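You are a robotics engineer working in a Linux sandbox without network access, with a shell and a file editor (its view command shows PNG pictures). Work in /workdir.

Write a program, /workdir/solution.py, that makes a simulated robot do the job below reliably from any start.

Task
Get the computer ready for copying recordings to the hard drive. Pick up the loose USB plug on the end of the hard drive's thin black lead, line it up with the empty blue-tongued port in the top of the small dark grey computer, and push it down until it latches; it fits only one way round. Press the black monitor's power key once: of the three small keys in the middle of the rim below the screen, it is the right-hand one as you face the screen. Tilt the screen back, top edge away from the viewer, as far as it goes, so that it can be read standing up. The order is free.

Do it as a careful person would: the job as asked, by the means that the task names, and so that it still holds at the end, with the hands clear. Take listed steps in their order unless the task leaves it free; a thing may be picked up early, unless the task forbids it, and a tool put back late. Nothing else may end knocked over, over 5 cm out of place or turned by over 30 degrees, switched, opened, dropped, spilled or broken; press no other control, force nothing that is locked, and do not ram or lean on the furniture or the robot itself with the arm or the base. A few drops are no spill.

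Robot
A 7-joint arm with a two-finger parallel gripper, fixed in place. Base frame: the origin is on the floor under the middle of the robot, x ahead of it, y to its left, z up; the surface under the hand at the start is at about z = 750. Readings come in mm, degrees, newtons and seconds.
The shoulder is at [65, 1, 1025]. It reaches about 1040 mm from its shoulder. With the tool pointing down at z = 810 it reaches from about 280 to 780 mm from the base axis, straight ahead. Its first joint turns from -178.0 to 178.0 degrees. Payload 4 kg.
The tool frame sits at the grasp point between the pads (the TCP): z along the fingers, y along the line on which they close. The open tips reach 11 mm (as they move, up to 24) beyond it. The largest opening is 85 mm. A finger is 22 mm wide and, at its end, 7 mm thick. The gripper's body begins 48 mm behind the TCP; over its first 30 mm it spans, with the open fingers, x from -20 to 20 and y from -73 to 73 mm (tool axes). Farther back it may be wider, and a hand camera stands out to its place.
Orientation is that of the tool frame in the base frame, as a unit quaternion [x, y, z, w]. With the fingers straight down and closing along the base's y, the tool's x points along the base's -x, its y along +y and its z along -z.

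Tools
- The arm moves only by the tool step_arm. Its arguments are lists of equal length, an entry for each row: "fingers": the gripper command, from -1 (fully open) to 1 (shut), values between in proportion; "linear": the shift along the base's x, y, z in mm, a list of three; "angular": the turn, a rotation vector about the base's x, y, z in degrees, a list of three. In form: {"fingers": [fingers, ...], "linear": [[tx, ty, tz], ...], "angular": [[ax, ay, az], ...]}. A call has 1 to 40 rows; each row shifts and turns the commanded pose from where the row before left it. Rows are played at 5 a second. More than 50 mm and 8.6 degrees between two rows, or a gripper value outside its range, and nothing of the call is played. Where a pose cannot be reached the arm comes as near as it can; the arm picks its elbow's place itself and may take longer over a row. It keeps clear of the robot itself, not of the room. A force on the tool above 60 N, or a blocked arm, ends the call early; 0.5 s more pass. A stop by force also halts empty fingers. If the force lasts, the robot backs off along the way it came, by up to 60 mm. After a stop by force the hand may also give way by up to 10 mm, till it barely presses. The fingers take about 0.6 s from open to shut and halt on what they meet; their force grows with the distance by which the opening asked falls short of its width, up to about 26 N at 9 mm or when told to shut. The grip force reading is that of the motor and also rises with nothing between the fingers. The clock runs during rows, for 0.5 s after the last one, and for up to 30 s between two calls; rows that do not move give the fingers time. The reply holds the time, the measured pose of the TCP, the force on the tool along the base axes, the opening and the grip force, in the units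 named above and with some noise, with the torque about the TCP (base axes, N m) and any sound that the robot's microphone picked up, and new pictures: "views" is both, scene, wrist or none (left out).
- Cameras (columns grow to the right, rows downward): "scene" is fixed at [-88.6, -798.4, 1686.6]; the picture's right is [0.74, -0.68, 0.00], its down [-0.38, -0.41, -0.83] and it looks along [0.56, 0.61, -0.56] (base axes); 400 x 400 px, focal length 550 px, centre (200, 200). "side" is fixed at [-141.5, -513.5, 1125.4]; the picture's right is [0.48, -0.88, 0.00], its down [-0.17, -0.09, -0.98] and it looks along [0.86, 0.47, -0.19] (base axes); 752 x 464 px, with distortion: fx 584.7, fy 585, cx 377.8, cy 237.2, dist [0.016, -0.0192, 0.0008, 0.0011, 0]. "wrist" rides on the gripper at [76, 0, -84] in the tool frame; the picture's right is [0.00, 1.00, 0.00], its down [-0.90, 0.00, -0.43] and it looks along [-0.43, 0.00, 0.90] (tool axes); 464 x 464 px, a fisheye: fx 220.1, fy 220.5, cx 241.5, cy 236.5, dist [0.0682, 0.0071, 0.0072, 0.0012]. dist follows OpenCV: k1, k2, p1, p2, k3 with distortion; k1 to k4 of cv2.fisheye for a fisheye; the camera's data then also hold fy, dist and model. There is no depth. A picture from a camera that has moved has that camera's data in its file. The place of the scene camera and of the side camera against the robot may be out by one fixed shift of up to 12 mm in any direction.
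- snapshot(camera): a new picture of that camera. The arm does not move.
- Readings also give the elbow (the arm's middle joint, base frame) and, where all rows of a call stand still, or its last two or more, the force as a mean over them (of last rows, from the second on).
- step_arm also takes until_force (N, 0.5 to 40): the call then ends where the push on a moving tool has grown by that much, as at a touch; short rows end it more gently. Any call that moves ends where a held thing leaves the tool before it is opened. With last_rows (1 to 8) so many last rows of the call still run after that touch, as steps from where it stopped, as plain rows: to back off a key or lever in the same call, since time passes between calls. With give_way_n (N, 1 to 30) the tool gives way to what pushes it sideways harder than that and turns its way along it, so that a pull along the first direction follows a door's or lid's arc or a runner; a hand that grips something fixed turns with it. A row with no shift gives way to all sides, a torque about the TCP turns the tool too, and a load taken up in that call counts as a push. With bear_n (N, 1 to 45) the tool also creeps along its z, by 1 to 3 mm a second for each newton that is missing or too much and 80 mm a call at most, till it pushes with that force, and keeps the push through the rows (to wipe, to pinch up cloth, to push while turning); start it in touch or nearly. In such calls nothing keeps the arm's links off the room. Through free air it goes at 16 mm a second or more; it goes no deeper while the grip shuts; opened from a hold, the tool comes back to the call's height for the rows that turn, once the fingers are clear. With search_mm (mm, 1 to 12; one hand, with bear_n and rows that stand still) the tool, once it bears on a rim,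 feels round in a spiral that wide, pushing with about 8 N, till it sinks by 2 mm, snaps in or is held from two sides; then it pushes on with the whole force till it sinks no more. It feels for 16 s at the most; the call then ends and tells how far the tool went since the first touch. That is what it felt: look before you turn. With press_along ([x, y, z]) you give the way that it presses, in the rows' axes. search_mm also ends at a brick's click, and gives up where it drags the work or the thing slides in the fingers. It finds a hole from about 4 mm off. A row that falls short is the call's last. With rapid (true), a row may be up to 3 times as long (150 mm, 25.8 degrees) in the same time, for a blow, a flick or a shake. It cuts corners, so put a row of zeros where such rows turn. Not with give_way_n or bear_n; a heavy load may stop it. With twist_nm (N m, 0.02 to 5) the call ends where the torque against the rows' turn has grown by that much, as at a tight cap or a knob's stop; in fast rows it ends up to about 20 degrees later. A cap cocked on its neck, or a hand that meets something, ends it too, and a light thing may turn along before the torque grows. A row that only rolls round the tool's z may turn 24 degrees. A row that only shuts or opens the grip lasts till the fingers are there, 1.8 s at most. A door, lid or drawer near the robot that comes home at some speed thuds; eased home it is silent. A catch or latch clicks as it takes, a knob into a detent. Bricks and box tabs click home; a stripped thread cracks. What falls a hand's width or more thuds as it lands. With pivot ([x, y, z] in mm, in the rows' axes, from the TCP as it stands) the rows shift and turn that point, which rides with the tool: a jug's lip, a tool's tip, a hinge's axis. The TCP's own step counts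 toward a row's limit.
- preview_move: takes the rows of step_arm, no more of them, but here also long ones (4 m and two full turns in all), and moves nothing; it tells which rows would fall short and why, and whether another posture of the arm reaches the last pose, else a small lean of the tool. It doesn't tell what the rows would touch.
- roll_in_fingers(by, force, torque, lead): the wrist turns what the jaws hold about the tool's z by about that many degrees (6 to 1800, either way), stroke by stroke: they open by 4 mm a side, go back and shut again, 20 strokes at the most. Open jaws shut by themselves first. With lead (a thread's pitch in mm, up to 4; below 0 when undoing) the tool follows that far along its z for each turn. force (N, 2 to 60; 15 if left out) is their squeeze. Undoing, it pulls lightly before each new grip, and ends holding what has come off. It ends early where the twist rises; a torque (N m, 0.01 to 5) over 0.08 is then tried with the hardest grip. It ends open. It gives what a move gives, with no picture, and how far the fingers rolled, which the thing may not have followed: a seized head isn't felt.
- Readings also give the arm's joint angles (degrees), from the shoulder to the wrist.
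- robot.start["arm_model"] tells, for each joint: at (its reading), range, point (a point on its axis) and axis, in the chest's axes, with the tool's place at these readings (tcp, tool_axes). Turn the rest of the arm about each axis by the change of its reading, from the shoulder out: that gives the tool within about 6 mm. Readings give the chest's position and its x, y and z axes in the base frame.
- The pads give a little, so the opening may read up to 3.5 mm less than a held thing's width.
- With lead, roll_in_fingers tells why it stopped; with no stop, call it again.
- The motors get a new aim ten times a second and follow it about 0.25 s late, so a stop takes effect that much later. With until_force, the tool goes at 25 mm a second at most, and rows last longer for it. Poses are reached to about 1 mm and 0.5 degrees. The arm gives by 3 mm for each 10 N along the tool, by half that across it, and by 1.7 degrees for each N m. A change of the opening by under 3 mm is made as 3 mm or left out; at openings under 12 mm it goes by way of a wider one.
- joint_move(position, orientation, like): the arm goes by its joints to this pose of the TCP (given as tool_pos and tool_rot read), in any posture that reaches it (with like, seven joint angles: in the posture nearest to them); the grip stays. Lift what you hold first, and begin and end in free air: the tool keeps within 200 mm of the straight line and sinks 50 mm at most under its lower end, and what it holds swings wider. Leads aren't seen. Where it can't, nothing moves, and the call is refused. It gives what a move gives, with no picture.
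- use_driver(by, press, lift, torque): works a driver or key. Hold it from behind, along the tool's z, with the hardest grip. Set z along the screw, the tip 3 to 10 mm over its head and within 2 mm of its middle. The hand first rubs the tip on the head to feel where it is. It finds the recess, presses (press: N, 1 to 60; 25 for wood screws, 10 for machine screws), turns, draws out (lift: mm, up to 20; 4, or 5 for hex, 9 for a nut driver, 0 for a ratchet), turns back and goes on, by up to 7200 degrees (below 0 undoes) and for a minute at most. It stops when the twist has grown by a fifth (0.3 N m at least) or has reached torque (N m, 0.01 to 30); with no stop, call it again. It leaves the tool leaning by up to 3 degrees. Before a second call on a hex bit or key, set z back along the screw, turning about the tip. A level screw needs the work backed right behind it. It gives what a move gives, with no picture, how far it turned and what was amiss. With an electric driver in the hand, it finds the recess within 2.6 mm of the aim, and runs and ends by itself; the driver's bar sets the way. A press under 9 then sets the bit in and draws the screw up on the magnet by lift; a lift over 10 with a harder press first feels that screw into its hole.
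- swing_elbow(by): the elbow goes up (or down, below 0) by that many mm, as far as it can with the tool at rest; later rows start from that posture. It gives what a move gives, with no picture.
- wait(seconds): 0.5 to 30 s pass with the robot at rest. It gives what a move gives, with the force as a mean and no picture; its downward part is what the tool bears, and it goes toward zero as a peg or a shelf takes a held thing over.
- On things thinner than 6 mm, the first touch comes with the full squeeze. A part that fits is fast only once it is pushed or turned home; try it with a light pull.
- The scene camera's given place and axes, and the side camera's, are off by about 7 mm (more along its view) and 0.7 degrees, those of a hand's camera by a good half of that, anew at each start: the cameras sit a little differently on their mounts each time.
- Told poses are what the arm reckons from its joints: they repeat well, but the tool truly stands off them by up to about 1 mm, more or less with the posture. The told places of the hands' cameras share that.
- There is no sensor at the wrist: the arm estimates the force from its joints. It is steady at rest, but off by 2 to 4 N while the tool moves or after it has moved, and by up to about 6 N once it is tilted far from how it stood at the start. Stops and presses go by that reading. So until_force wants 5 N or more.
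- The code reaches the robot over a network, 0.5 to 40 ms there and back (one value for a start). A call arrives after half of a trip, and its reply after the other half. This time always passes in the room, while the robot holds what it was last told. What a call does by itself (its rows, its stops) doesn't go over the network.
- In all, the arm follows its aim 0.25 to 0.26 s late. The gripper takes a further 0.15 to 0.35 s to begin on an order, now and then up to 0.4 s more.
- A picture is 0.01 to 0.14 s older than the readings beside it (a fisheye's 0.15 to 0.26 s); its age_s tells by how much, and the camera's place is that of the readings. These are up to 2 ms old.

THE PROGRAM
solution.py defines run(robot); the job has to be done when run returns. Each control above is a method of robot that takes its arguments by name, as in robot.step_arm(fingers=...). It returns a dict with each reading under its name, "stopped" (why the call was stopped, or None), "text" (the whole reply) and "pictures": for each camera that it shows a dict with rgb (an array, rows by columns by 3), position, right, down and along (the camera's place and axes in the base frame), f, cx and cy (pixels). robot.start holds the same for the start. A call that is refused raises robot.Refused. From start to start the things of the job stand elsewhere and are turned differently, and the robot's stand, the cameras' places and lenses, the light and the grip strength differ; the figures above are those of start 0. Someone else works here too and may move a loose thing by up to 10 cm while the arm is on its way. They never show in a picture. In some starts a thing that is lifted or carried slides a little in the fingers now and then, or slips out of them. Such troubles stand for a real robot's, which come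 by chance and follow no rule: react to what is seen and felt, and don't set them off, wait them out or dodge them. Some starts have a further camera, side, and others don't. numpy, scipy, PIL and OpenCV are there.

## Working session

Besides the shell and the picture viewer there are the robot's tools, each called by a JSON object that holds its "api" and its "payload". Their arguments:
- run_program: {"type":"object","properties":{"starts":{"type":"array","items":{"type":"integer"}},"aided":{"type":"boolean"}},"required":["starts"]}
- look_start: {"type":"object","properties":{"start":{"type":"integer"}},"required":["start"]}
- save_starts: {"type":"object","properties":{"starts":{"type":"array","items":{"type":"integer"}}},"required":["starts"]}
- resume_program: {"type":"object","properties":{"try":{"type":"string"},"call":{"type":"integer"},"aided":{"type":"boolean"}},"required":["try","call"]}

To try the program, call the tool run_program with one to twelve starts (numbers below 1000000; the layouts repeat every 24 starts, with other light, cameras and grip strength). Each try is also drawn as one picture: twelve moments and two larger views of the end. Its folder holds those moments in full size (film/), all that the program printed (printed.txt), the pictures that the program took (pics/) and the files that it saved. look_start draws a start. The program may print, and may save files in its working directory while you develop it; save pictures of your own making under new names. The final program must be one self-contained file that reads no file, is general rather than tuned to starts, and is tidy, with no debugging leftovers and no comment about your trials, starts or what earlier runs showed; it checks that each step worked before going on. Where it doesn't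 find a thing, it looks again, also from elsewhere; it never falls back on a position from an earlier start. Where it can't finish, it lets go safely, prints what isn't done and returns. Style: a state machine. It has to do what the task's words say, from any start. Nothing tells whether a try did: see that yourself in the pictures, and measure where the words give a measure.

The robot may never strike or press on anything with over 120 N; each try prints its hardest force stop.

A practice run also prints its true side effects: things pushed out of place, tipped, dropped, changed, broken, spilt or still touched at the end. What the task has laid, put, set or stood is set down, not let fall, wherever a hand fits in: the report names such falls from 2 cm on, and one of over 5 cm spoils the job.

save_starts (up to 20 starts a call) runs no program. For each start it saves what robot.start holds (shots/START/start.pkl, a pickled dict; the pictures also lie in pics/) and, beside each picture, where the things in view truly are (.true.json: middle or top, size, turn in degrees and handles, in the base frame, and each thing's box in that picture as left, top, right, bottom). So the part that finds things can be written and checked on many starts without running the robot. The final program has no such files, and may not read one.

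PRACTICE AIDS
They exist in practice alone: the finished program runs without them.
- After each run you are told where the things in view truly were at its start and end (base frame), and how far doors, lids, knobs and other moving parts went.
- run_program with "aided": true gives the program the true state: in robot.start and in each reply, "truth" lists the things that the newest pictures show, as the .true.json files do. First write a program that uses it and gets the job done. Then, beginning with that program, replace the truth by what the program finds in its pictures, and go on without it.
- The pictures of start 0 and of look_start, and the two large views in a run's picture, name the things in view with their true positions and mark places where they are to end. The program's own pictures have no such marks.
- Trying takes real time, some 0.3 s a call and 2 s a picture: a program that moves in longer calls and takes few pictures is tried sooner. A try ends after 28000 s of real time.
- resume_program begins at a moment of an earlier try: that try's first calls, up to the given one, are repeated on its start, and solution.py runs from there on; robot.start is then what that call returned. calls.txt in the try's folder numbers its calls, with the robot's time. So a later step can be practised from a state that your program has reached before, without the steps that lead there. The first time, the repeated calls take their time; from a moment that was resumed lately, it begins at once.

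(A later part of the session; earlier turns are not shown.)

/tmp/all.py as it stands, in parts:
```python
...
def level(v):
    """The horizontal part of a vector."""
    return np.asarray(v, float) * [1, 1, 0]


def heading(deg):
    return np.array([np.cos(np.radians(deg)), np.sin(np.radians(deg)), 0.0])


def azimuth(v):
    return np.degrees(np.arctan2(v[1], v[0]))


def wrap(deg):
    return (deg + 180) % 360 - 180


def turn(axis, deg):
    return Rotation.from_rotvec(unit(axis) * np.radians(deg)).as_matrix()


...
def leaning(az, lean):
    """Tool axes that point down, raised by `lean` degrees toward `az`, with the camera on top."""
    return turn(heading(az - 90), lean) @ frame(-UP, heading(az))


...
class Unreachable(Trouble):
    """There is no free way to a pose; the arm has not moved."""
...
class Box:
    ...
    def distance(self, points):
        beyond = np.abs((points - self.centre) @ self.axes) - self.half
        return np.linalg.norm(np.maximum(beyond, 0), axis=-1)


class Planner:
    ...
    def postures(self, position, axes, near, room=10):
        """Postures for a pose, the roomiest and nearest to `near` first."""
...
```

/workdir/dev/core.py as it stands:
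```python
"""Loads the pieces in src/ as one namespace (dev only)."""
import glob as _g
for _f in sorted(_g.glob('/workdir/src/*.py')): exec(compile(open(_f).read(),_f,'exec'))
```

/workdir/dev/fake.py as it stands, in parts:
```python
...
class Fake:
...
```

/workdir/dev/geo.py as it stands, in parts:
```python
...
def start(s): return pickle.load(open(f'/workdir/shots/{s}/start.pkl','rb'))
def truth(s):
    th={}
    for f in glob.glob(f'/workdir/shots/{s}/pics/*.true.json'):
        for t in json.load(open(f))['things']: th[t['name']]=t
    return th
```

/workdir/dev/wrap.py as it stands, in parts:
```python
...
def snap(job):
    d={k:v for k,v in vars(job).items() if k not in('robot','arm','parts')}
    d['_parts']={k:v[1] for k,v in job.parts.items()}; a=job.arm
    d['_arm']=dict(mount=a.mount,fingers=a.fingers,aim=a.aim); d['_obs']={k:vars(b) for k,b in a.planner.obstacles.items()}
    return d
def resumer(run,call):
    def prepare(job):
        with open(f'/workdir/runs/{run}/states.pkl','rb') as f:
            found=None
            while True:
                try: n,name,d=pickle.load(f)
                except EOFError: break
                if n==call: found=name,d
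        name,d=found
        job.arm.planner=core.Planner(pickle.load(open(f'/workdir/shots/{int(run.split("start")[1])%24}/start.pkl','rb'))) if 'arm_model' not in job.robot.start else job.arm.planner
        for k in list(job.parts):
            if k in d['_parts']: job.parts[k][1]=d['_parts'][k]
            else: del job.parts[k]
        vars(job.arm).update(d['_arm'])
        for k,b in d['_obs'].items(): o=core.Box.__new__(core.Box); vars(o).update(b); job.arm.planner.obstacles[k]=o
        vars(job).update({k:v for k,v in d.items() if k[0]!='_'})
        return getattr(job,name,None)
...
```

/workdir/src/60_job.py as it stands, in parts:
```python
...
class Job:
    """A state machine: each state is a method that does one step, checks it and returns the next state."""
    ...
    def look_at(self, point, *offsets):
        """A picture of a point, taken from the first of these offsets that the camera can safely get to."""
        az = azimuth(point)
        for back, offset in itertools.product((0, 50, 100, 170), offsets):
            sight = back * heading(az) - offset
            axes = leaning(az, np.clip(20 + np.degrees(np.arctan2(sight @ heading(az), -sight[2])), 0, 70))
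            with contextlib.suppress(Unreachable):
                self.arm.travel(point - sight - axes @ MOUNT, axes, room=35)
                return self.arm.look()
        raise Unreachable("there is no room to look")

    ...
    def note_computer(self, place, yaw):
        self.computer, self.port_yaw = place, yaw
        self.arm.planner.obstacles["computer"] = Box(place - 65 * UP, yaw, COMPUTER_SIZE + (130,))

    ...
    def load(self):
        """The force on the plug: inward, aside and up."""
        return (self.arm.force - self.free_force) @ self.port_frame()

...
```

```bash
cd /workdir && tail -5 runs/044_start5/log.txt; python3 - <<'E'
s=open('/workdir/dev/wrap.py').read()
s=s.replace("('robot','arm','parts')}","('robot','arm','parts','carry','bring_plug')}")
s=s.replace("""    d['_parts']={k""","""    d={k:(('Plug',)+tuple(v) if isinstance(v,core.Plug) else v) for k,v in d.items()}
    d['_parts']={k""")
s=s.replace("vars(job).update({k:v for k,v in d.items() if k[0]!='_'})","vars(job).update({k:(core.Plug(*v[1:]) if isinstance(v,tuple) and isinstance(v[0],str) else v) for k,v in d.items() if k[0]!='_'})")
open('/workdir/dev/wrap.py','w').write(s)
E
cat > dev/pl.sh <<'E'
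#!/usr/bin/env python3
# pl.sh RUN : plug-finding story
import re,sys
last=None;o=''
for l in open(f'/workdir/runs/{sys.argv[1]}/log.txt'):
    l=l.strip(); n=[float(x) for x in re.findall(r'-?\d+\.?\d*',l)]
    if l.startswith('=='):
        s=l.split()[1]
        if s not in('next_part','find_port','finish_part','choose_spot'): o+=('\n' if s=='recover' else '')+s+'@%d '%n[-1]
    elif l.startswith('# plug'):
        t='T(%d,%d,%d-%d)'%(n[0],n[1],n[3],n[4]); o+=t+' ' if t!=last else ''; last=t
    elif l.startswith('# find_plug'): o+='%.2f(%d,%d,%d%s) '%(n[0],n[1],n[2],n[4],l.split()[-1][0])
    elif l.startswith('# label'): o+='L%.2f '%n[0]
    elif l.startswith(('!!','END','CRASH')): o+=l[:70]+'; '
print(o)
E
cat dev/fake.py | head -60
```

```text
  File "/workdir/dev/wrap.py", line 28, in devrun
    with open('states.pkl','ab') as f: pickle.dump((spy.n,cur[0],snap(job)),f)
                                       ~~~~~~~~~~~^^^^^^^^^^^^^^^^^^^^^^^^^^^^
AttributeError: Can't get local object 'inject_drops.<locals>.carry2'

"""A kinematic stand-in for the robot: plays moves on the planner's model (no physics, no pictures)."""
import sys; sys.path.insert(0,'/workdir/dev')
from core import *
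class Fake:
    class Refused(Exception): pass
    def __init__(s,start,talk=False):
        s.start=start; s.P=Planner(start); s.q=np.array(start['joint angles'],float); s.p=np.array(start['tool_pos'],float); s.R=Rotation.from_quat(start['tool_rot']).as_matrix(); s.talk=talk; s.trace=[]; s.n=0
    def rep(s,k):
        s.n+=1
        if s.talk: print(k,s.p.round(),s.q.round())
        return {'tool_pos':s.p.tolist(),'tool_rot':Rotation.from_matrix(s.R).as_quat().tolist(),'joint angles':s.q.tolist(),'opening':85,'stopped':None,'pictures':s.start['pictures'],'text':'','contact_force':[0,0,0]}
    def joint_move(s,position,orientation,like):
        s.p=np.array(position); s.R=Rotation.from_quat(orientation).as_matrix(); s.q=np.array(like); s.trace.append(s.q); return s.rep('J')
    def step_arm(s,fingers,linear,angular,**o):
        for l,a in zip(linear,angular):
            s.p=s.p+l; s.R=Rotation.from_rotvec(np.radians(a)).as_matrix()@s.R
            q=s.P.solve(s.p,s.R,s.q)
            if q is None: print('   !! no IK',s.p.round(),s.q.round()); break
            s.q=q; s.trace.append(q)
        return s.rep('S')
```

{"api": "run_program", "payload": {"starts": [5], "aided": true}}

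```text
start 5: the program ran to its end; ended at 282 s after 152 calls; force stops 0; side effects: none; picture: runs/045_start5/film.png
truly, at the start (base frame, mm): hard drive plug middle [442.0, -209.0, 757.0], turned 33.0 degrees; small computer middle [851.0, 60.0, 815.0], turned 178.0 degrees; monitor screen middle [636.0, -384.0, 962.0], turned to 0.0 degrees (shut -15.0, open 4.0)
truly, at the end (base frame, mm): hard drive plug middle [497.0, 143.0, 757.0], turned 159.0 degrees; small computer middle [851.0, 60.0, 815.0], turned 178.0 degrees; monitor screen middle [636.0, -384.0, 962.0], turned to 0.0 degrees (shut -15.0, open 4.0)
truly, parts that move: monitor screen turns from -15 (shut) to 4 (open) degrees: 0 at the start, 0 to 0 on the way, 0 at the end; computer power button slides from 0 (shut) to 2 (open) mm: -0 at the start, -0 to -0 on the way, -0 at the end; capo lever turns from 0 (shut) to -24 (open) degrees: 0 at the start, 0 to 0 on the way, 0 at the end; spruce ukulele e string tuning peg turns from 0 (shut) to 360 (open) degrees: 0 at the start, 0 to 0 on the way, 0 at the end; pliers handle turns from 0 (shut) to 62 (open) degrees: -0 at the start, -0 to -0 on the way, -0 at the end; tuner display turns from -150 (shut) to 150 (open) degrees: -0 at the start, -0 to -0 on the way, -0 at the end; mahogany ukulele c string tuning peg turns from 0 (shut) to 360 (open) degrees: -0 at the start, -0 to -0 on the way, -0 at the end; mahogany ukulele g string tuning peg turns from 0 (shut) to 360 (open) degrees: -0 at the start, -0 to -0 on the way, -0 at the end
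shift_plug dropped
shift_plug dropped
check_lie there is no room to look
check_lie there is no room to look
check_lie there is no room to look
check_lie there is no room to look
check_lie there is no room to look
check_lie there is no room to look
check_lie there is no room to look
check_lie there is no room to look
END ['the plug is not latched in its port']
```

```bash
cd /workdir; dev/pl.sh 045_start5 | cut -c1-900
```

```text
survey@0 T(442,-209,750-765) seek_plug@18 1.78(441,-207,182e) 2.08(442,-209,184e) check_lie@27 shift_plug@27 2.22(442,-208,184e) !! INJECTED drop at [ 436.6 -208.6  832.2]; !! shift_plug dropped; 
recover@39 seek_plug@43 T(431,-204,750-765) 1.85(431,-204,180e) 2.04(430,-204,180e) check_lie@52 shift_plug@52 2.19(431,-203,178e) !! INJECTED drop at [452.  -81.9 839.4]; !! shift_plug dropped; 
recover@63 seek_plug@67 T(422,-95,750-765) 1.65(423,-94,138e) 1.96(422,-94,136e) check_lie@71 shift_plug@71 2.01(422,-96,136e) T(497,143,750-765) 1.90(497,142,84e) check_lie@88 !! check_lie there is no room to look; 
recover@88 seek_plug@92 1.89(497,144,84e) 1.98(497,144,84e) check_lie@98 !! check_lie there is no room to look; 
recover@98 seek_plug@102 1.85(497,144,84e) 2.05(498,143,84e) check_lie@106 !! check_lie there is no room to look; 
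recover@106 seek_plug@110 1.87(497,144,84e) 2.03(497,144,84e) check_lie@114 !! check_lie there is no room to look; 
recover@114 seek_plug@118 1.94(498,143,84e) 2.05(497,143,84e) check_lie@122 !! check_lie there is no room to look; 
recover@122 seek_plug@126 1.91(497,144,84e) 2.01(497,144,84e) check_lie@130 !! check_lie there is no room to look; 
recover@130 seek_plug@134 1.88(497,144,84e) 1.97(498,143,84e) check_lie@138 !! check_lie there is no room to look; 
recover@138 seek_plug@142 1.88(497,144,84e) 2.00(498,143,84e) check_lie@146 !! check_lie there is no room to look; 
recover@146 withdraw@150 END ['the plug is not latched in its port']; 
```

```bash
cd /workdir && python3 - <<'E'
def sub(path,a,b,cnt=1):
    s=open(path).read(); assert a in s,(path,a[:60]); open(path,'w').write(s.replace(a,b,cnt))
J='src/60_job.py'
sub(J,'''        for back, offset in itertools.product((0, 50, 100, 170), offsets):
            sight = back * heading(az) - offset
            axes = leaning(az, np.clip(20 + np.degrees(np.arctan2(sight @ heading(az), -sight[2])), 0, 70))
''','''        for back, lean, offset in itertools.product((0, 50, 100, 170), (20, -5, 40), offsets):
            sight = back * heading(az) - offset
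            axes = leaning(az, np.clip(lean + np.degrees(np.arctan2(sight @ heading(az), -sight[2])), -20, 70))
''')
E
cat > dev/t21.py <<'E'
# reachability maps with the planner only
import sys,pickle; sys.path.insert(0,'/workdir/dev')
from core import *; import core,geo
from fake import Fake
def mk(s):
    st=pickle.load(open(f'/workdir/shots/{s}/start.pkl','rb')); j=Job(Fake(st)); T=geo.truth(s); c=T['small computer']; m=T['monitor screen']
    j.note_computer(np.array(c['centre'])+65*UP,c['yaw']); j.facing=azimuth(m['axis'])+90; j.screen=level(m['centre'])-17*heading(j.facing)
    j.arm.planner.obstacles['monitor']=Box(j.screen+75*heading(j.facing)+(DESK+183)*UP,j.facing,(150,MONITOR_SIZE[1],366))
    p0=level(T['hard drive plug']['centre'])+DESK*UP; R=turn(UP,round((j.facing-30.7)/45)*45)
    sp=p0+R@[55,320,0]; j.spot=Plug(sp,azimuth(sp)+110,False)
    def travel(position,axes,room=10):
        if not j.arm.planner.postures(position,axes,np.array([0,10,0,90,0,80,0.]),room): raise Unreachable('x')
    j.arm.travel=travel; j.arm.look=lambda:None
    return j,p0,R
def ok(f):
    try: f(); return True
    except Trouble: return False
if __name__=='__main__':
  for s in map(int,sys.argv[1:]):
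    j,p0,R=mk(s); print('layout',s,' rows x, cols y (desk frame); top-look/label-looks(4)/grasps(4)')
    for x in (360,442,520,620,700):
        o=''
        for y in (-240,-159,-80,0,80,160,240):
            p=p0+R@[x-442,y+159,0]
            if min(b.distance(p) for b in j.arm.planner.obstacles.values())<5: o+='  --- '; continue
            t=ok(lambda:j.look_at(p,220*UP,280*UP)); l=g=0
            for yaw in (184,274,4,94):
                j.plug=Plug(p,yaw+azimuth(R[:,0]),False); side=heading(j.plug.yaw+90)*.5
                l+=ok(lambda:j.look_at(p,230*(UP+side),310*(UP+side))); g+=ok(j.shifting_grasp)
            o+=f'  {int(t)}{l}{g} '
        print(x,o)
E
time python3 dev/t21.py 5 23
```

```text
layout 5  rows x, cols y (desk frame); top-look/label-looks(4)/grasps(4)
360   144   144   144   144   144   144   144 
442   144   144   144   134   134   134   144 
520   134   ---   144   144   144   144   144 
620   ---   ---   ---   144   144   144   144 
700   ---   030   133   133   134   144   144 
layout 23  rows x, cols y (desk frame); top-look/label-looks(4)/grasps(4)
360   144   144   144   144   134   134   144 
442   144   144   144   144   144   144   144 
520   134   ---   144   144   144   144   144 
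620   ---   ---   ---   144   144   144   144 
700   ---   020   123   134   132   142   144 
real	0m28.816s
user	0m28.942s
sys	0m0.044s
```

```bash
cd /workdir && wc -l src/*.py && cat src/00_doc.py src/10_base.py src/20_arm.py
```

```text
    6 src/00_doc.py
  122 src/10_base.py
  146 src/20_arm.py
  111 src/25_plan.py
  114 src/30_tops.py
   89 src/40_plug.py
  594 src/60_job.py
 1182 total
"""Plugs the hard drive into the computer, presses the monitor's power key and tilts the screen back.

Everything is found with the hand camera. The plug is first laid on a bare spot and gripped anew, so that it
points down when the hand reaches out to the port; the last millimetres to the port are felt, not seen.
Lengths are in mm, angles in degrees and forces in N.
"""
import collections
import contextlib
import itertools

import cv2
import numpy as np
from scipy import ndimage
from scipy.optimize import least_squares
from scipy.spatial.transform import Rotation

UP = np.array([0.0, 0.0, 1.0])
DESK = 750.0


# ---------------------------------------------------------------- geometry

def unit(v):
    v = np.asarray(v, float)
    return v / np.linalg.norm(v)


def level(v):
    """The horizontal part of a vector."""
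    return np.asarray(v, float) * [1, 1, 0]


def heading(deg):
    return np.array([np.cos(np.radians(deg)), np.sin(np.radians(deg)), 0.0])


def azimuth(v):
    return np.degrees(np.arctan2(v[1], v[0]))


def wrap(deg):
    return (deg + 180) % 360 - 180


def turn(axis, deg):
    return Rotation.from_rotvec(unit(axis) * np.radians(deg)).as_matrix()


def frame(z, x):
    """Tool axes (as columns) with the fingers along z and the camera on the side x."""
    z = unit(z)
    x = unit(np.asarray(x, float) - z * np.dot(x, z))
    return np.column_stack([x, np.cross(z, x), z])


def leaning(az, lean):
    """Tool axes that point down, raised by `lean` degrees toward `az`, with the camera on top."""
    return turn(heading(az - 90), lean) @ frame(-UP, heading(az))


def corners(*spans):
    return np.array(list(itertools.product(*spans)), float)


# ---------------------------------------------------------------- cameras

# Corner points (tool frame) of what the hand camera sees of an open finger, and of the palm.
FINGER_OUTLINES = [corners((-12, 12), (41, 53), (13, -28)),
                   np.vstack([corners((20,), (36, 76), (-26,)), corners((20,), (4, 90), (-80,))])]
PALM_OUTLINE = corners((22,), (-45, 45), (-66, -95))


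class View:
    """A picture of the hand's fisheye, with the tool's pose and the camera's mount on the tool."""

    def __init__(self, picture, tcp, tool, mount):
        self.picture, self.rgb = picture, picture["rgb"]
        self.focal = np.array([picture["f"], picture["fy"]])
        self.centre = np.array([picture["cx"], picture["cy"]]) - 0.5
        self.dist = picture["dist"]
        self.tcp, self.tool = tcp, tool
        self.position, self.axes = tcp + tool @ mount[0], tool @ mount[1]

    def clear(self):
        """1 where the picture shows the room, 0 on the lens's rim and on the open hand."""
        mask = np.zeros(self.rgb.shape[:2], np.float32)
        cv2.circle(mask, np.rint(self.centre).astype(int).tolist(), int(1.15 * self.focal[0]), 1, -1)
        for outline in [PALM_OUTLINE] + [o * [1, side, 1] for o in FINGER_OUTLINES for side in (-1, 1)]:
            hull = cv2.convexHull(np.rint(self.project(self.tcp + outline @ self.tool.T)).astype(np.int32))
            cv2.fillConvexPoly(mask, hull, 0)
        return cv2.erode(mask, np.ones((7, 7)), borderValue=0)

    def project(self, points):
        q = (np.asarray(points, float) - self.position) @ self.axes
        r = np.hypot(q[..., 0], q[..., 1]) + 1e-9
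        a = np.arctan2(r, q[..., 2])
        k, s = self.dist, a * a
        bent = a * (1 + s * (k[0] + s * (k[1] + s * (k[2] + s * k[3]))))
        return self.centre + self.focal * q[..., :2] * (bent / r)[..., None]

    def ray(self, uv):
        """The direction in which a pixel looks."""
        m = (np.asarray(uv, float) - self.centre) / self.focal
        bent, k = np.hypot(*m) + 1e-9, self.dist
        a = bent
        for _ in range(8):
            s = a * a
            a = bent / (1 + s * (k[0] + s * (k[1] + s * (k[2] + s * k[3]))))
        return self.axes @ np.r_[m / bent * np.sin(a), np.cos(a)]

    def sample(self, image, points):
        """The values of an image of this view at an array (rows, columns, 3) of points."""
        uv = self.project(points).astype(np.float32)
        return cv2.remap(image, uv[..., 0], uv[..., 1], cv2.INTER_LINEAR)

    def pixel_size(self, point):
        return np.linalg.norm(point - self.position) / self.focal[0]


def plane_grid(centre, half, step, ex=(1, 0, 0), ey=(0, 1, 0)):
    """Points of a square patch; columns run along ex and rows along ey."""
    n = int(round(half / step))
    s = np.arange(-n, n + 1) * step
    return centre + s[None, :, None] * np.asarray(ex) + s[:, None, None] * np.asarray(ey)


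def blur(image, sigma):
    return cv2.GaussianBlur(image, (0, 0), sigma)


# ---------------------------------------------------------------- the arm and its camera

class Trouble(Exception):
    """A step did not work out as it should."""


class Unreachable(Trouble):
    """There is no free way to a pose; the arm has not moved."""


# The hand camera's nominal mount, and four holes in the open fingers' links (tool frame).
MOUNT = np.array([76.0, 0.0, -84.0])
MOUNT_AXES = turn([0, 1, 0], -25.5) @ np.array([[0, -1, 0], [1, 0, 0], [0, 0, 1.0]])
LINK_HOLES = np.array([[18, -29.95, -54], [18, -24.2, -60.65], [18, 29.95, -54], [18, 24.2, -60.65]])


def mounting(error):
    """The camera's place and axes in the tool frame, given its shift (mm) and turn (degrees)."""
    return MOUNT + error[:3], MOUNT_AXES @ Rotation.from_rotvec(np.radians(error[3:])).as_matrix()


def mount_error(picture):
    """How far the camera sits off its nominal mount, from where it sees the holes."""
    def holes(error, shifts=0):
        return View(picture, np.zeros(3), np.eye(3), mounting(error)).project(LINK_HOLES - shifts)

    grey = np.log(picture["rgb"].astype(np.float32).mean(2) + 8)
    dark = blur(grey, 4.5) - blur(grey, 1.8)
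    across = np.arange(-14, 14.1, 0.7)
    uv = holes(np.zeros(6), (corners(across, across, np.arange(-24, 24.1, 1.5)) @ MOUNT_AXES.T)[:, None])
    depth = ndimage.map_coordinates(dark, [uv[..., 1], uv[..., 0]], order=1)
    seen = []
    for u, v in np.rint(uv[(np.minimum(depth, 0.15).sum(1) + depth.min(1)).argmax()]).astype(int):
        row, col = np.unravel_index(dark[v - 4:v + 5, u - 4:u + 5].argmax(), (9, 9))
        u, v = u + col - 4, v + row - 4
        seen.append([u + summit(dark[v, u - 1:u + 2]), v + summit(dark[v - 1:v + 2, u])])
    return least_squares(lambda e: np.r_[(holes(e) - seen).ravel() / 0.4, e[3:] / 0.25], np.zeros(6)).x


def summit(three):
    """Where the parabola through three neighbouring values peaks, counted from the middle one."""
    a, b, c = three
    return float(np.clip(0.5 * (a - c) / min(a - 2 * b + c, -1e-9), -1, 1))


class Arm:
    """Moves to absolute poses and keeps the latest readings."""

    def __init__(self, robot):
        self.robot, self.reply, self.fingers = robot, robot.start, -1.0
        self.mount, self.heard = mounting(np.zeros(6)), ""
        self.planner = Planner(robot.start)
        self.aim = self.position, self.axes

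    @property
    def position(self):
        return np.array(self.reply["tool_pos"], float)

    @property
    def axes(self):
        return Rotation.from_quat(self.reply["tool_rot"]).as_matrix()

    @property
    def joints(self):
        return np.array(self.reply["joint angles"], float)

    @property
    def force(self):
        return np.array(self.reply["contact_force"], float)

    @property
    def opening(self):
        return self.reply["opening"]

    def rows(self, linear, angular, **options):
        self.reply = self.robot.step_arm(
            fingers=[self.fingers] * len(linear), linear=np.asarray(linear).tolist(),
            angular=np.asarray(angular).tolist(), **options)
        self.heard += "".join(line for line in self.reply["text"].splitlines() if line.startswith("heard"))
        position, axes = self.aim
        for spin in Rotation.from_rotvec(np.radians(angular)).as_matrix():
            axes = spin @ axes
        self.aim = position + np.sum(linear, 0), axes
        if self.reply["stopped"] or "bear_n" in options or np.linalg.norm(self.aim[0] - self.position) > 8:
            self.aim = self.position, self.axes
        return self.reply["stopped"]

    def hold(self, count, **options):
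        return self.rows(np.zeros((count, 3)), np.zeros((count, 3)), **options)

    def move(self, position=None, axes=None, step=35.0, **options):
        """A straight move; returns why it was stopped, or None."""
        self.aim = (self.aim[0] + self.position) / 2, self.axes
        shift = np.zeros(3) if position is None else position - self.aim[0]
        spin = np.zeros(3) if axes is None else np.degrees(
            Rotation.from_matrix(axes @ self.aim[1].T).as_rotvec())
        count = int(max(np.linalg.norm(shift) / step, np.linalg.norm(spin) / 6)) + 1
        for done in range(0, count, 40):
            n = min(40, count - done)
            if self.rows([shift / count] * n, [spin / count] * n, **options):
                break
        return self.reply["stopped"]

    def go(self, position, axes=None, step=35.0):
        """A move through free air that has to arrive."""
        for _ in range(3):
            if self.move(position, axes, step):
                raise Trouble(self.reply["stopped"])
            if np.linalg.norm(position - self.position) < 1.5:
                return
            self.aim = self.position, self.axes
        if np.linalg.norm(position - self.position) > 5:
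            raise Trouble("a pose is out of reach")

    def follow(self, route, position, axes):
        """Goes by the joints along a list of postures, the last of which reaches the given pose."""
        stops = []
        for a, b in zip(route, route[1:]):
            stops += list(np.linspace(a, b, int(np.abs(b - a).max() / 60) + 2)[1:])
        for joints in stops:
            place, turned = (position, axes) if joints is stops[-1] else self.planner.forward(joints)[:2]
            self.reply = self.robot.joint_move(
                position=place.tolist(), like=joints.tolist(),
                orientation=Rotation.from_matrix(turned).as_quat().tolist())
            self.aim = self.position, self.axes
            if self.reply["stopped"] or np.linalg.norm(self.force) > 25:
                raise Trouble("the arm has met something on its way")

    def travel(self, position, axes, room=10):
        """Goes to a pose on a way that keeps clear of the known obstacles."""
        for goal in self.planner.postures(position, axes, self.joints, room):
            route = self.planner.route(self.joints, goal)
            if route:
                with contextlib.suppress(self.robot.Refused):
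                    return self.follow(route, position, axes)
        raise Unreachable("no free way to a pose")

    def grip(self, opening, count=5):
        self.fingers = 1 - 2 * opening / 85
        return self.hold(count)

    def look(self):
        self.hold(3, views="wrist")
        return View(self.reply["pictures"]["wrist"], self.position, self.axes, self.mount)
```

```bash
cd /workdir && cat src/25_plan.py src/30_tops.py src/40_plug.py
```

```text
# ---------------------------------------------------------------- postures and clearance

# Balls (tool frame, radius) that cover the wrist, the gripper and the camera.
HAND_BALLS = np.array([[0, 0, -250, 50], [0, 0, -190, 48], [0, 0, -135, 46], [0, 0, -90, 42],
                       [60, 28, -160, 30], [60, -28, -160, 30], [80, 0, -90, 24], [-46, 0, -128, 26],
                       [0, 54, -48, 26], [0, -54, -48, 26], [0, 46, -4, 18], [0, -46, -4, 18],
                       [0, 0, 10, 16]], float)


class Box:
    """An upright obstacle."""

    def __init__(self, centre, yaw, size):
        self.centre, self.half = np.asarray(centre, float), np.asarray(size) / 2
        self.axes = turn(UP, yaw)

    def distance(self, points):
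        beyond = np.abs((points - self.centre) @ self.axes) - self.half
        return np.linalg.norm(np.maximum(beyond, 0), axis=-1)


class Planner:
    """Finds postures of the arm, and ways between them, that keep clear of the known obstacles."""

    def __init__(self, start):
        model, chest = start["arm_model"], np.array(start["chest position"])
        self.zero, self.limits = np.array(model["at"]), np.array(model["range"])
        self.pivots = np.array(model["point"]) + chest
        self.hinges = np.array([unit(a) for a in model["axis"]])
        self.tcp, self.tool = np.array(model["tcp"]) + chest, np.array(model["tool_axes"]).T
        self.obstacles = {}

    def forward(self, joints):
        """The TCP, the tool's axes, and a point on and the direction of each joint's axis."""
        turns = Rotation.from_rotvec(self.hinges * np.radians(joints - self.zero)[:, None]).as_matrix()
        spin, shift, pivots, hinges = np.eye(3), np.zeros(3), [], []
        for pivot, hinge, local in zip(self.pivots, self.hinges, turns):
            pivots.append(spin @ pivot + shift)
            hinges.append(spin @ hinge)
            shift, spin = shift + spin @ (pivot - local @ pivot), spin @ local
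        return spin @ self.tcp + shift, spin @ self.tool, np.array(pivots), np.array(hinges)

    def solve(self, position, axes, seed):
        """The posture near `seed`, with the same third joint, that reaches a pose; or None."""
        joints, free = np.array(seed, float), [0, 1, 3, 4, 5, 6]
        for _ in range(40):
            tcp, tool, pivots, hinges = self.forward(joints)
            error = np.r_[(position - tcp) / 300, cv2.Rodrigues(axes @ tool.T)[0].ravel()]
            if np.linalg.norm(error) < 2e-3:
                joints = (joints + 180) % 360 - 180
                return joints if self.slack(joints) > 0 else None
            jacobian = np.vstack([np.cross(hinges, tcp - pivots).T / 300, hinges.T])[:, free]
            change = jacobian.T @ np.linalg.solve(jacobian @ jacobian.T + 1e-3 * np.eye(6), error)
            joints[free] += np.degrees(change) * min(1, 0.5 / np.abs(change).max())
        return None

    def slack(self, joints):
        """Degrees left to the nearest joint limit; a straight elbow, or one swung far back, counts as one."""
        return min((joints - self.limits[:, 0]).min(), (self.limits[:, 1] - joints).min(),
                   joints[3] - 12, joints[1] + 30)

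    def clearance(self, joints):
        tcp, tool, pivots, _ = self.forward(joints)
        links = np.vstack([np.linspace(pivots[1], pivots[3], 7)[3:], np.linspace(pivots[3], pivots[5], 6)])
        centres = np.vstack([links, tcp + HAND_BALLS[:, :3] @ tool.T])
        radii = np.r_[np.full(len(links), 55.0), HAND_BALLS[:, 3]]
        gaps = [(box.distance(centres) - radii).min() for box in self.obstacles.values()]
        return min(gaps + [(centres[:, 2] - radii - DESK - 15).min()])

    def postures(self, position, axes, near, room=10):
        """Postures for a pose, the roomiest and nearest to `near` first."""
        found = []
        swing = azimuth(position - 310 * axes[:, 2] - self.pivots[1])
        for third, bend in itertools.product((0, -20, 20, -45, 45), (60, -40)):
            joints = self.solve(position, axes, [swing + third / 2, 35, third, 100, 0, bend, 0])
            if joints is None or any(np.abs(joints - other).max() < 3 for _, other in found):
                continue
            if self.clearance(joints) > room:
                cost = (abs(third) + 0.1 * np.abs(joints - near).sum() + 2 * max(20 - abs(joints[5]), 0)
                        + max(abs(joints[4]) - 80, 0)
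                        + 4 * max(25 - self.slack(joints), 0) + 2 * max(40 - self.clearance(joints), 0))
                found.append((cost, joints))
        return [joints for _, joints in sorted(found, key=lambda f: f[0])]

    def is_free(self, a, b):
        count = int(np.abs(b - a).max() / 4) + 2
        steps = np.arange(count)
        needed = np.minimum(self.clearance(a) - 3 + 2 * steps, self.clearance(b) - 3 + 2 * steps[::-1])
        return all(self.clearance(joints) >= min(gap, 45) for joints, gap in zip(np.linspace(a, b, count), needed))

    def detours(self, joints):
        """Ways out of a posture: none, straight back, up, and up to high above the table."""
        tcp, tool = self.forward(joints)[:2]
        back = self.solve(tcp - 90 * tool[:, 2] + 30 * UP, tool, joints)
        raised = self.solve(tcp + 150 * UP - 60 * unit(level(tcp)), tool, joints)
        high = np.array([joints[0], -8, 0, 78, 0, 85, 0])
        ways = [[], [back], [raised], [high], [back, high], [raised, high]]
        return [way for way in ways if all(via is not None for via in way)
                and all(self.is_free(a, b) for a, b in zip([joints] + way, way))]

    def route(self, a, b):
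        """The shortest free list of postures from a to b that was found; or None."""
        if self.is_free(a, b):
            return [a, b]
        pairs = [([a] + out, into[::-1] + [b]) for out in self.detours(a) for into in self.detours(b)]
        for first, second in sorted(pairs, key=lambda p: np.abs(np.diff(p[0] + p[1], axis=0)).sum()):
            if self.is_free(first[-1], second[0]):
                return first + second
        return None


# ---------------------------------------------------------------- finding the monitor and the computer

MONITOR_TOP, MONITOR_SIZE = DESK + 365, (21.0, 446.0)
COMPUTER_TOP, COMPUTER_SIZE = DESK + 130, (161.0, 210.0)


def tones(view):
    """Log brightness, and how much redder than green, of each pixel."""
    rgb = np.log(view.rgb.astype(np.float32) + 12)
    return np.dstack([rgb.mean(2), blur(rgb[..., 0] - rgb[..., 1], 0.7)])


def edge_field(views, grid):
    """Edges that the views agree on in a level patch, as (cos, sin) of twice their normal's angle."""
    total, seen = 0, 0.7
    for view in views:
        patch = blur(view.sample(blur(tones(view), 0.8), grid), 0.7) * [1, 2]
        clear = view.sample(view.clear(), grid)
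        down, across = np.gradient(patch, axis=(0, 1))
        doubled = ((across + 1j * down) ** 2).sum(2)
        total, seen = total + clear * doubled / (np.abs(doubled) + 0.03 ** 2), seen + clear
    return np.dstack([(total / seen).real, (total / seen).imag]).astype(np.float32)


def spun(image, yaw):
    """A square patch resampled so that its columns run along `yaw`."""
    middle = (len(image) - 1) / 2
    return cv2.warpAffine(image, cv2.getRotationMatrix2D((middle, middle), float(yaw), 1), image.shape[:2])


def shifted(image, right, down):
    """At each pixel, the value that lies so far from it."""
    return cv2.warpAffine(image, np.float32([[1, 0, -right], [0, 1, -down]]), image.shape[::-1])


def find_top(views, centre, reach, size, yaws, step=3.0):
    """The clearest level rectangle of a size within `reach` of `centre`: its score, middle and yaw."""
    half = reach + np.hypot(*size) / 2
    field = edge_field(views, plane_grid(centre, half, step))
    (depth, width), best = np.array(size) / step, (-np.inf, centre, 0.0)
    for yaw in yaws:
        facing = spun(field, yaw) @ heading(2 * yaw)[:2].astype(np.float32)
        thirds = cv2.blur(facing, (1, int(width / 6) * 2 + 1))
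        ends = cv2.blur(-facing, (int(depth / 2) * 2 - 1, 1))
        sides = [shifted(thirds, s * depth / 2, k * width / 3) for s in (-1, 1) for k in (-1, 0, 1)]
        sides += [shifted(ends, 0, s * width / 2) for s in (-1, 1)]
        score = np.mean(np.log(np.maximum(sides, 0) + 0.15), 0)
        grid = plane_grid(centre, half, step, heading(yaw), heading(yaw + 90))
        score[np.linalg.norm(grid - centre, axis=2) > reach] = -np.inf
        if score.max() > best[0]:
            best = score.max(), grid.reshape(-1, 3)[score.argmax()], yaw
    return np.exp(best[0]) - 0.15, best[1], best[2]


def draw_marks(marks, step):
    """A patch of bright and dark bars, each given by its middle, size and tone; and its own middle."""
    marks = np.array(marks, float)
    low, high = (marks[:, :2] - marks[:, 2:4] / 2).min(0) - 4, (marks[:, :2] + marks[:, 2:4] / 2).max(0) + 4
    middle = (low + high) / 2
    xs, ys = (m + step * np.arange(-n, n + 1) for m, n in zip(middle, ((high - low) / 2 / step).astype(int)))
    patch = sum(tone * np.outer(np.clip((height / 2 - np.abs(ys - y)) / step + 0.5, 0, 1),
                                np.clip((width / 2 - np.abs(xs - x)) / step + 0.5, 0, 1))
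                for x, y, width, height, tone in marks)
    return patch.astype(np.float32), middle


def find_marks(view, marks, origin, ex, ey, reach, step):
    """Where a pattern of marks lies in a plane: the match (up to 1) and the pattern's origin."""
    pattern, middle = draw_marks(marks, step)
    rows, columns = np.array(pattern.shape) // 2 + int(reach / step)
    grid = (origin + (middle[0] + step * np.arange(-columns, columns + 1))[None, :, None] * ex
            + (middle[1] + step * np.arange(-rows, rows + 1))[:, None, None] * ey)
    red = view.sample(np.log(view.rgb[..., 0].astype(np.float32) + 12), grid)
    softness, broad = max(0.6 * view.pixel_size(origin) / step, 0.6), 8 / step
    patch = np.tanh((blur(red, 0.6) - blur(red, broad)) / 0.5)
    match = cv2.matchTemplate(patch, blur(pattern, softness) - blur(pattern, broad), cv2.TM_CCOEFF_NORMED)
    row, col = np.add(np.unravel_index(match[1:-1, 1:-1].argmax(), np.subtract(match.shape, 2)), 1)
    across = col + summit(match[row, col - 1:col + 2]) - int(reach / step)
    down = row + summit(match[row - 1:row + 2, col]) - int(reach / step)
    return match[row, col], origin + step * (across * ex + down * ey)


# Marks on the computer's top, from the port: x along the port, y toward the vents.
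PORT_MARKS = [(0, 0, 12.6, 5.1, -1), (0.3, -10.1, 13.6, 5.2, 0.7)]
TOP_MARKS = PORT_MARKS + [(66.3, -0.5, 13, 13, 0.5)] + [(25.3, 51.5 + 8.9 * k, 118, 3, -0.6) for k in range(12)]
PORT_FROM_MIDDLE = np.array([-25.3, -70.0, 0.0])


def find_port(view, port, yaws, reach, marks=TOP_MARKS, step=1.0):
    """The best match of the marks near `port`: its score, the port's middle and the computer's yaw."""
    return max((find_marks(view, marks, port, heading(yaw), heading(yaw + 90), reach, step) + (yaw,)
                for yaw in yaws), key=lambda found: found[0])


KEY_HEIGHT, LAMP_HEIGHT = DESK + 70, DESK + 75


def find_lamp(view, near, yaw, reach):
    """The standby lamp over the power key: a white spot in a red halo. None where none is lit."""
    grid = plane_grid(level(near) + LAMP_HEIGHT * UP, reach, 0.5, heading(yaw - 90), UP)
    red, green, _ = cv2.split(view.sample(view.rgb.astype(np.float32), grid))
    bright = blur(red, 3)
    spot = bright - np.max([shifted(bright, *step) for step in ((14, 0), (-14, 0), (0, 12))], 0)
    halo = shifted(blur(red - green, 5) - blur(red - green, 25), 0, 8)
    score = np.minimum(spot / 4, 2 * halo)[15:-15, 15:-15]
    row, col = np.add(np.unravel_index(score.argmax(), score.shape), 15)
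    if score.max() < 12:
        return None
    around = np.s_[row - 8:row + 9, col - 8:col + 9]
    weight = np.maximum(bright[around] - 0.8 * bright[around].max(), 0)
    sight = np.average(grid[around], (0, 1), np.dstack([weight] * 3)) - view.position
    return view.position + sight * (LAMP_HEIGHT - view.position[2]) / sight[2]


# ---------------------------------------------------------------- finding the plug

PLUG_MIDDLE = 22.0          # from the tip to the middle of the body
PLUG_WIDTH, PLUG_THICKNESS = 15.0, 8.0

# A plug on a level surface: the place under its body, its heading, and whether it lies on a broad face.
Plug = collections.namedtuple("Plug", "place yaw flat")


def plug_match(view, image, grid, step, flat):
    """For each place of a patch: how clearly a plug that points along the rows shows there."""
    (body, shell), margin = (7.5, 6.0) if flat else (4.0, 2.4), int(40 / step)
    grain = view.pixel_size(grid[len(grid) // 2, len(grid) // 2])
    patch = blur(view.sample(image, grid), max(0.5 * grain / step, 0.6))
    across, along = (g * max(grain, 1.0) / step for g in np.gradient(patch[..., :2], axis=(0, 1)))
    size = len(grid) - 2 * margin

    def mean(values, length, width, ahead, aside):
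        box = cv2.blur(values, (int(length / step) // 2 * 2 + 1, int(width / step) // 2 * 2 + 1))
        shift = np.float32([[1, 0, -margin - (ahead + PLUG_MIDDLE) / step], [0, 1, -margin - aside / step]])
        return cv2.warpAffine(box, shift, (size, size))

    def grey_edge(inward):
        return np.hypot(inward[..., 0], 3 * np.maximum(inward[..., 1], 0))

    def bright_edge(inward):
        return np.maximum(inward[..., 0], -0.3 * inward[..., 0])

    edges = [bright_edge(-mean(along, 0, 2 * shell - 1, 0, 0)),
             bright_edge(mean(along, 0, 2 * shell - 1, -12, 0)),
             grey_edge(mean(along, 0, 2 * body - 1, -33, 0))]
    for side in (-1, 1):
        edges += [grey_edge(-side * mean(across, 18, 0, -22.5, side * body)),
                  bright_edge(-side * mean(across, 9, 0, -6, side * shell)),
                  grey_edge(-side * mean(across, 9, 0, -39, side * 2.5))]
    rough = np.hypot(across[..., 0], along[..., 0])
    around = [mean(rough, 8, 20, 9, 0)] + [mean(rough, 36, 5, -18, s * (body + 11)) for s in (-1, 1)]
    metal, casing = mean(patch, 9, 3, -6, 0), [mean(patch, 8, 4, ahead, 0) for ahead in (-18, -28)]
    shine = metal[..., 0] - np.maximum(casing[0][..., 0], casing[1][..., 0])
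    in_sight = np.minimum(metal[..., 2], casing[1][..., 2])
    return (np.mean(np.log(np.array(edges) + 0.01), 0) - np.log(np.mean(around, 0) + 0.02)
            + 0.5 * np.log(np.clip(shine / 0.3, 0.05, 1)) + 3 * (in_sight - 1))


def best_plug(view, centre, reach, step, yaws, flat, ruled_out=()):
    image, margin, best = np.dstack([tones(view), view.clear()]), int(40 / step), (-np.inf, Plug(centre, 0.0, flat))
    top = (PLUG_THICKNESS if flat else PLUG_WIDTH) * UP
    for yaw in yaws:
        grid = plane_grid(centre + top, reach + margin * step, step, heading(yaw), heading(yaw + 90))
        score = plug_match(view, image, grid, step, flat).ravel()
        places = grid[margin:-margin, margin:-margin].reshape(-1, 3) - top
        for other in ruled_out:
            score[np.linalg.norm(places - other, axis=1) < 20] = -np.inf
        if score.max() > best[0]:
            best = score.max(), Plug(places[score.argmax()], yaw, flat)
    return best


def find_plug(view, centre, reach, ruled_out=()):
    """The best match on the level of `centre`: its score, and how the plug lies."""
    step, yaws = 1.5 if reach > 80 else 1.0, np.arange(0, 360, 10)
    rough = [best_plug(view, centre, reach, step, yaws, flat, ruled_out)[1] for flat in (False, True)]
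    return max((best_plug(view, place, 3, 0.5, yaw + np.arange(-10, 11, 2), flat) for place, yaw, flat in rough),
               key=lambda found: found[0])


def label_shows(view, plug):
    """How much more orange the plug's left side (a flat one's top) is than its tail and the desk at both its ends."""
    orange = -np.diff(np.log(blur(view.rgb.astype(np.float32), 0.6) + 12), axis=2)
    ahead, left = heading(plug.yaw), heading(plug.yaw + 90)

    def tone(point):
        return view.sample(orange, point + np.linspace(-6, 6, 7)[None, :, None] * ahead).mean((0, 1))

    def contrast(place):
        face = place + (PLUG_THICKNESS * UP if plug.flat else 4 * left + PLUG_WIDTH / 2 * UP)
        others = [face + 26 * ahead, face - 24 * ahead] + [place + PLUG_WIDTH * UP - 2 * left] * (not plug.flat)
        return np.min(tone(face) - [tone(point) for point in others])

    return max(contrast(plug.place + aside * left) for aside in range(-4, 5))


def clutter(view, places, radius):
    """For each place, the share of the desk round it that shows sharp edges or is out of sight."""
    sharp = np.hypot(*np.gradient(blur(tones(view)[..., 0], 1.2))) > 0.06
    busy = np.maximum(sharp, 0.3 * (1 - view.clear())).astype(np.float32)
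    return np.array([view.sample(busy, plane_grid(place, radius, 2)).mean() for place in places])
```

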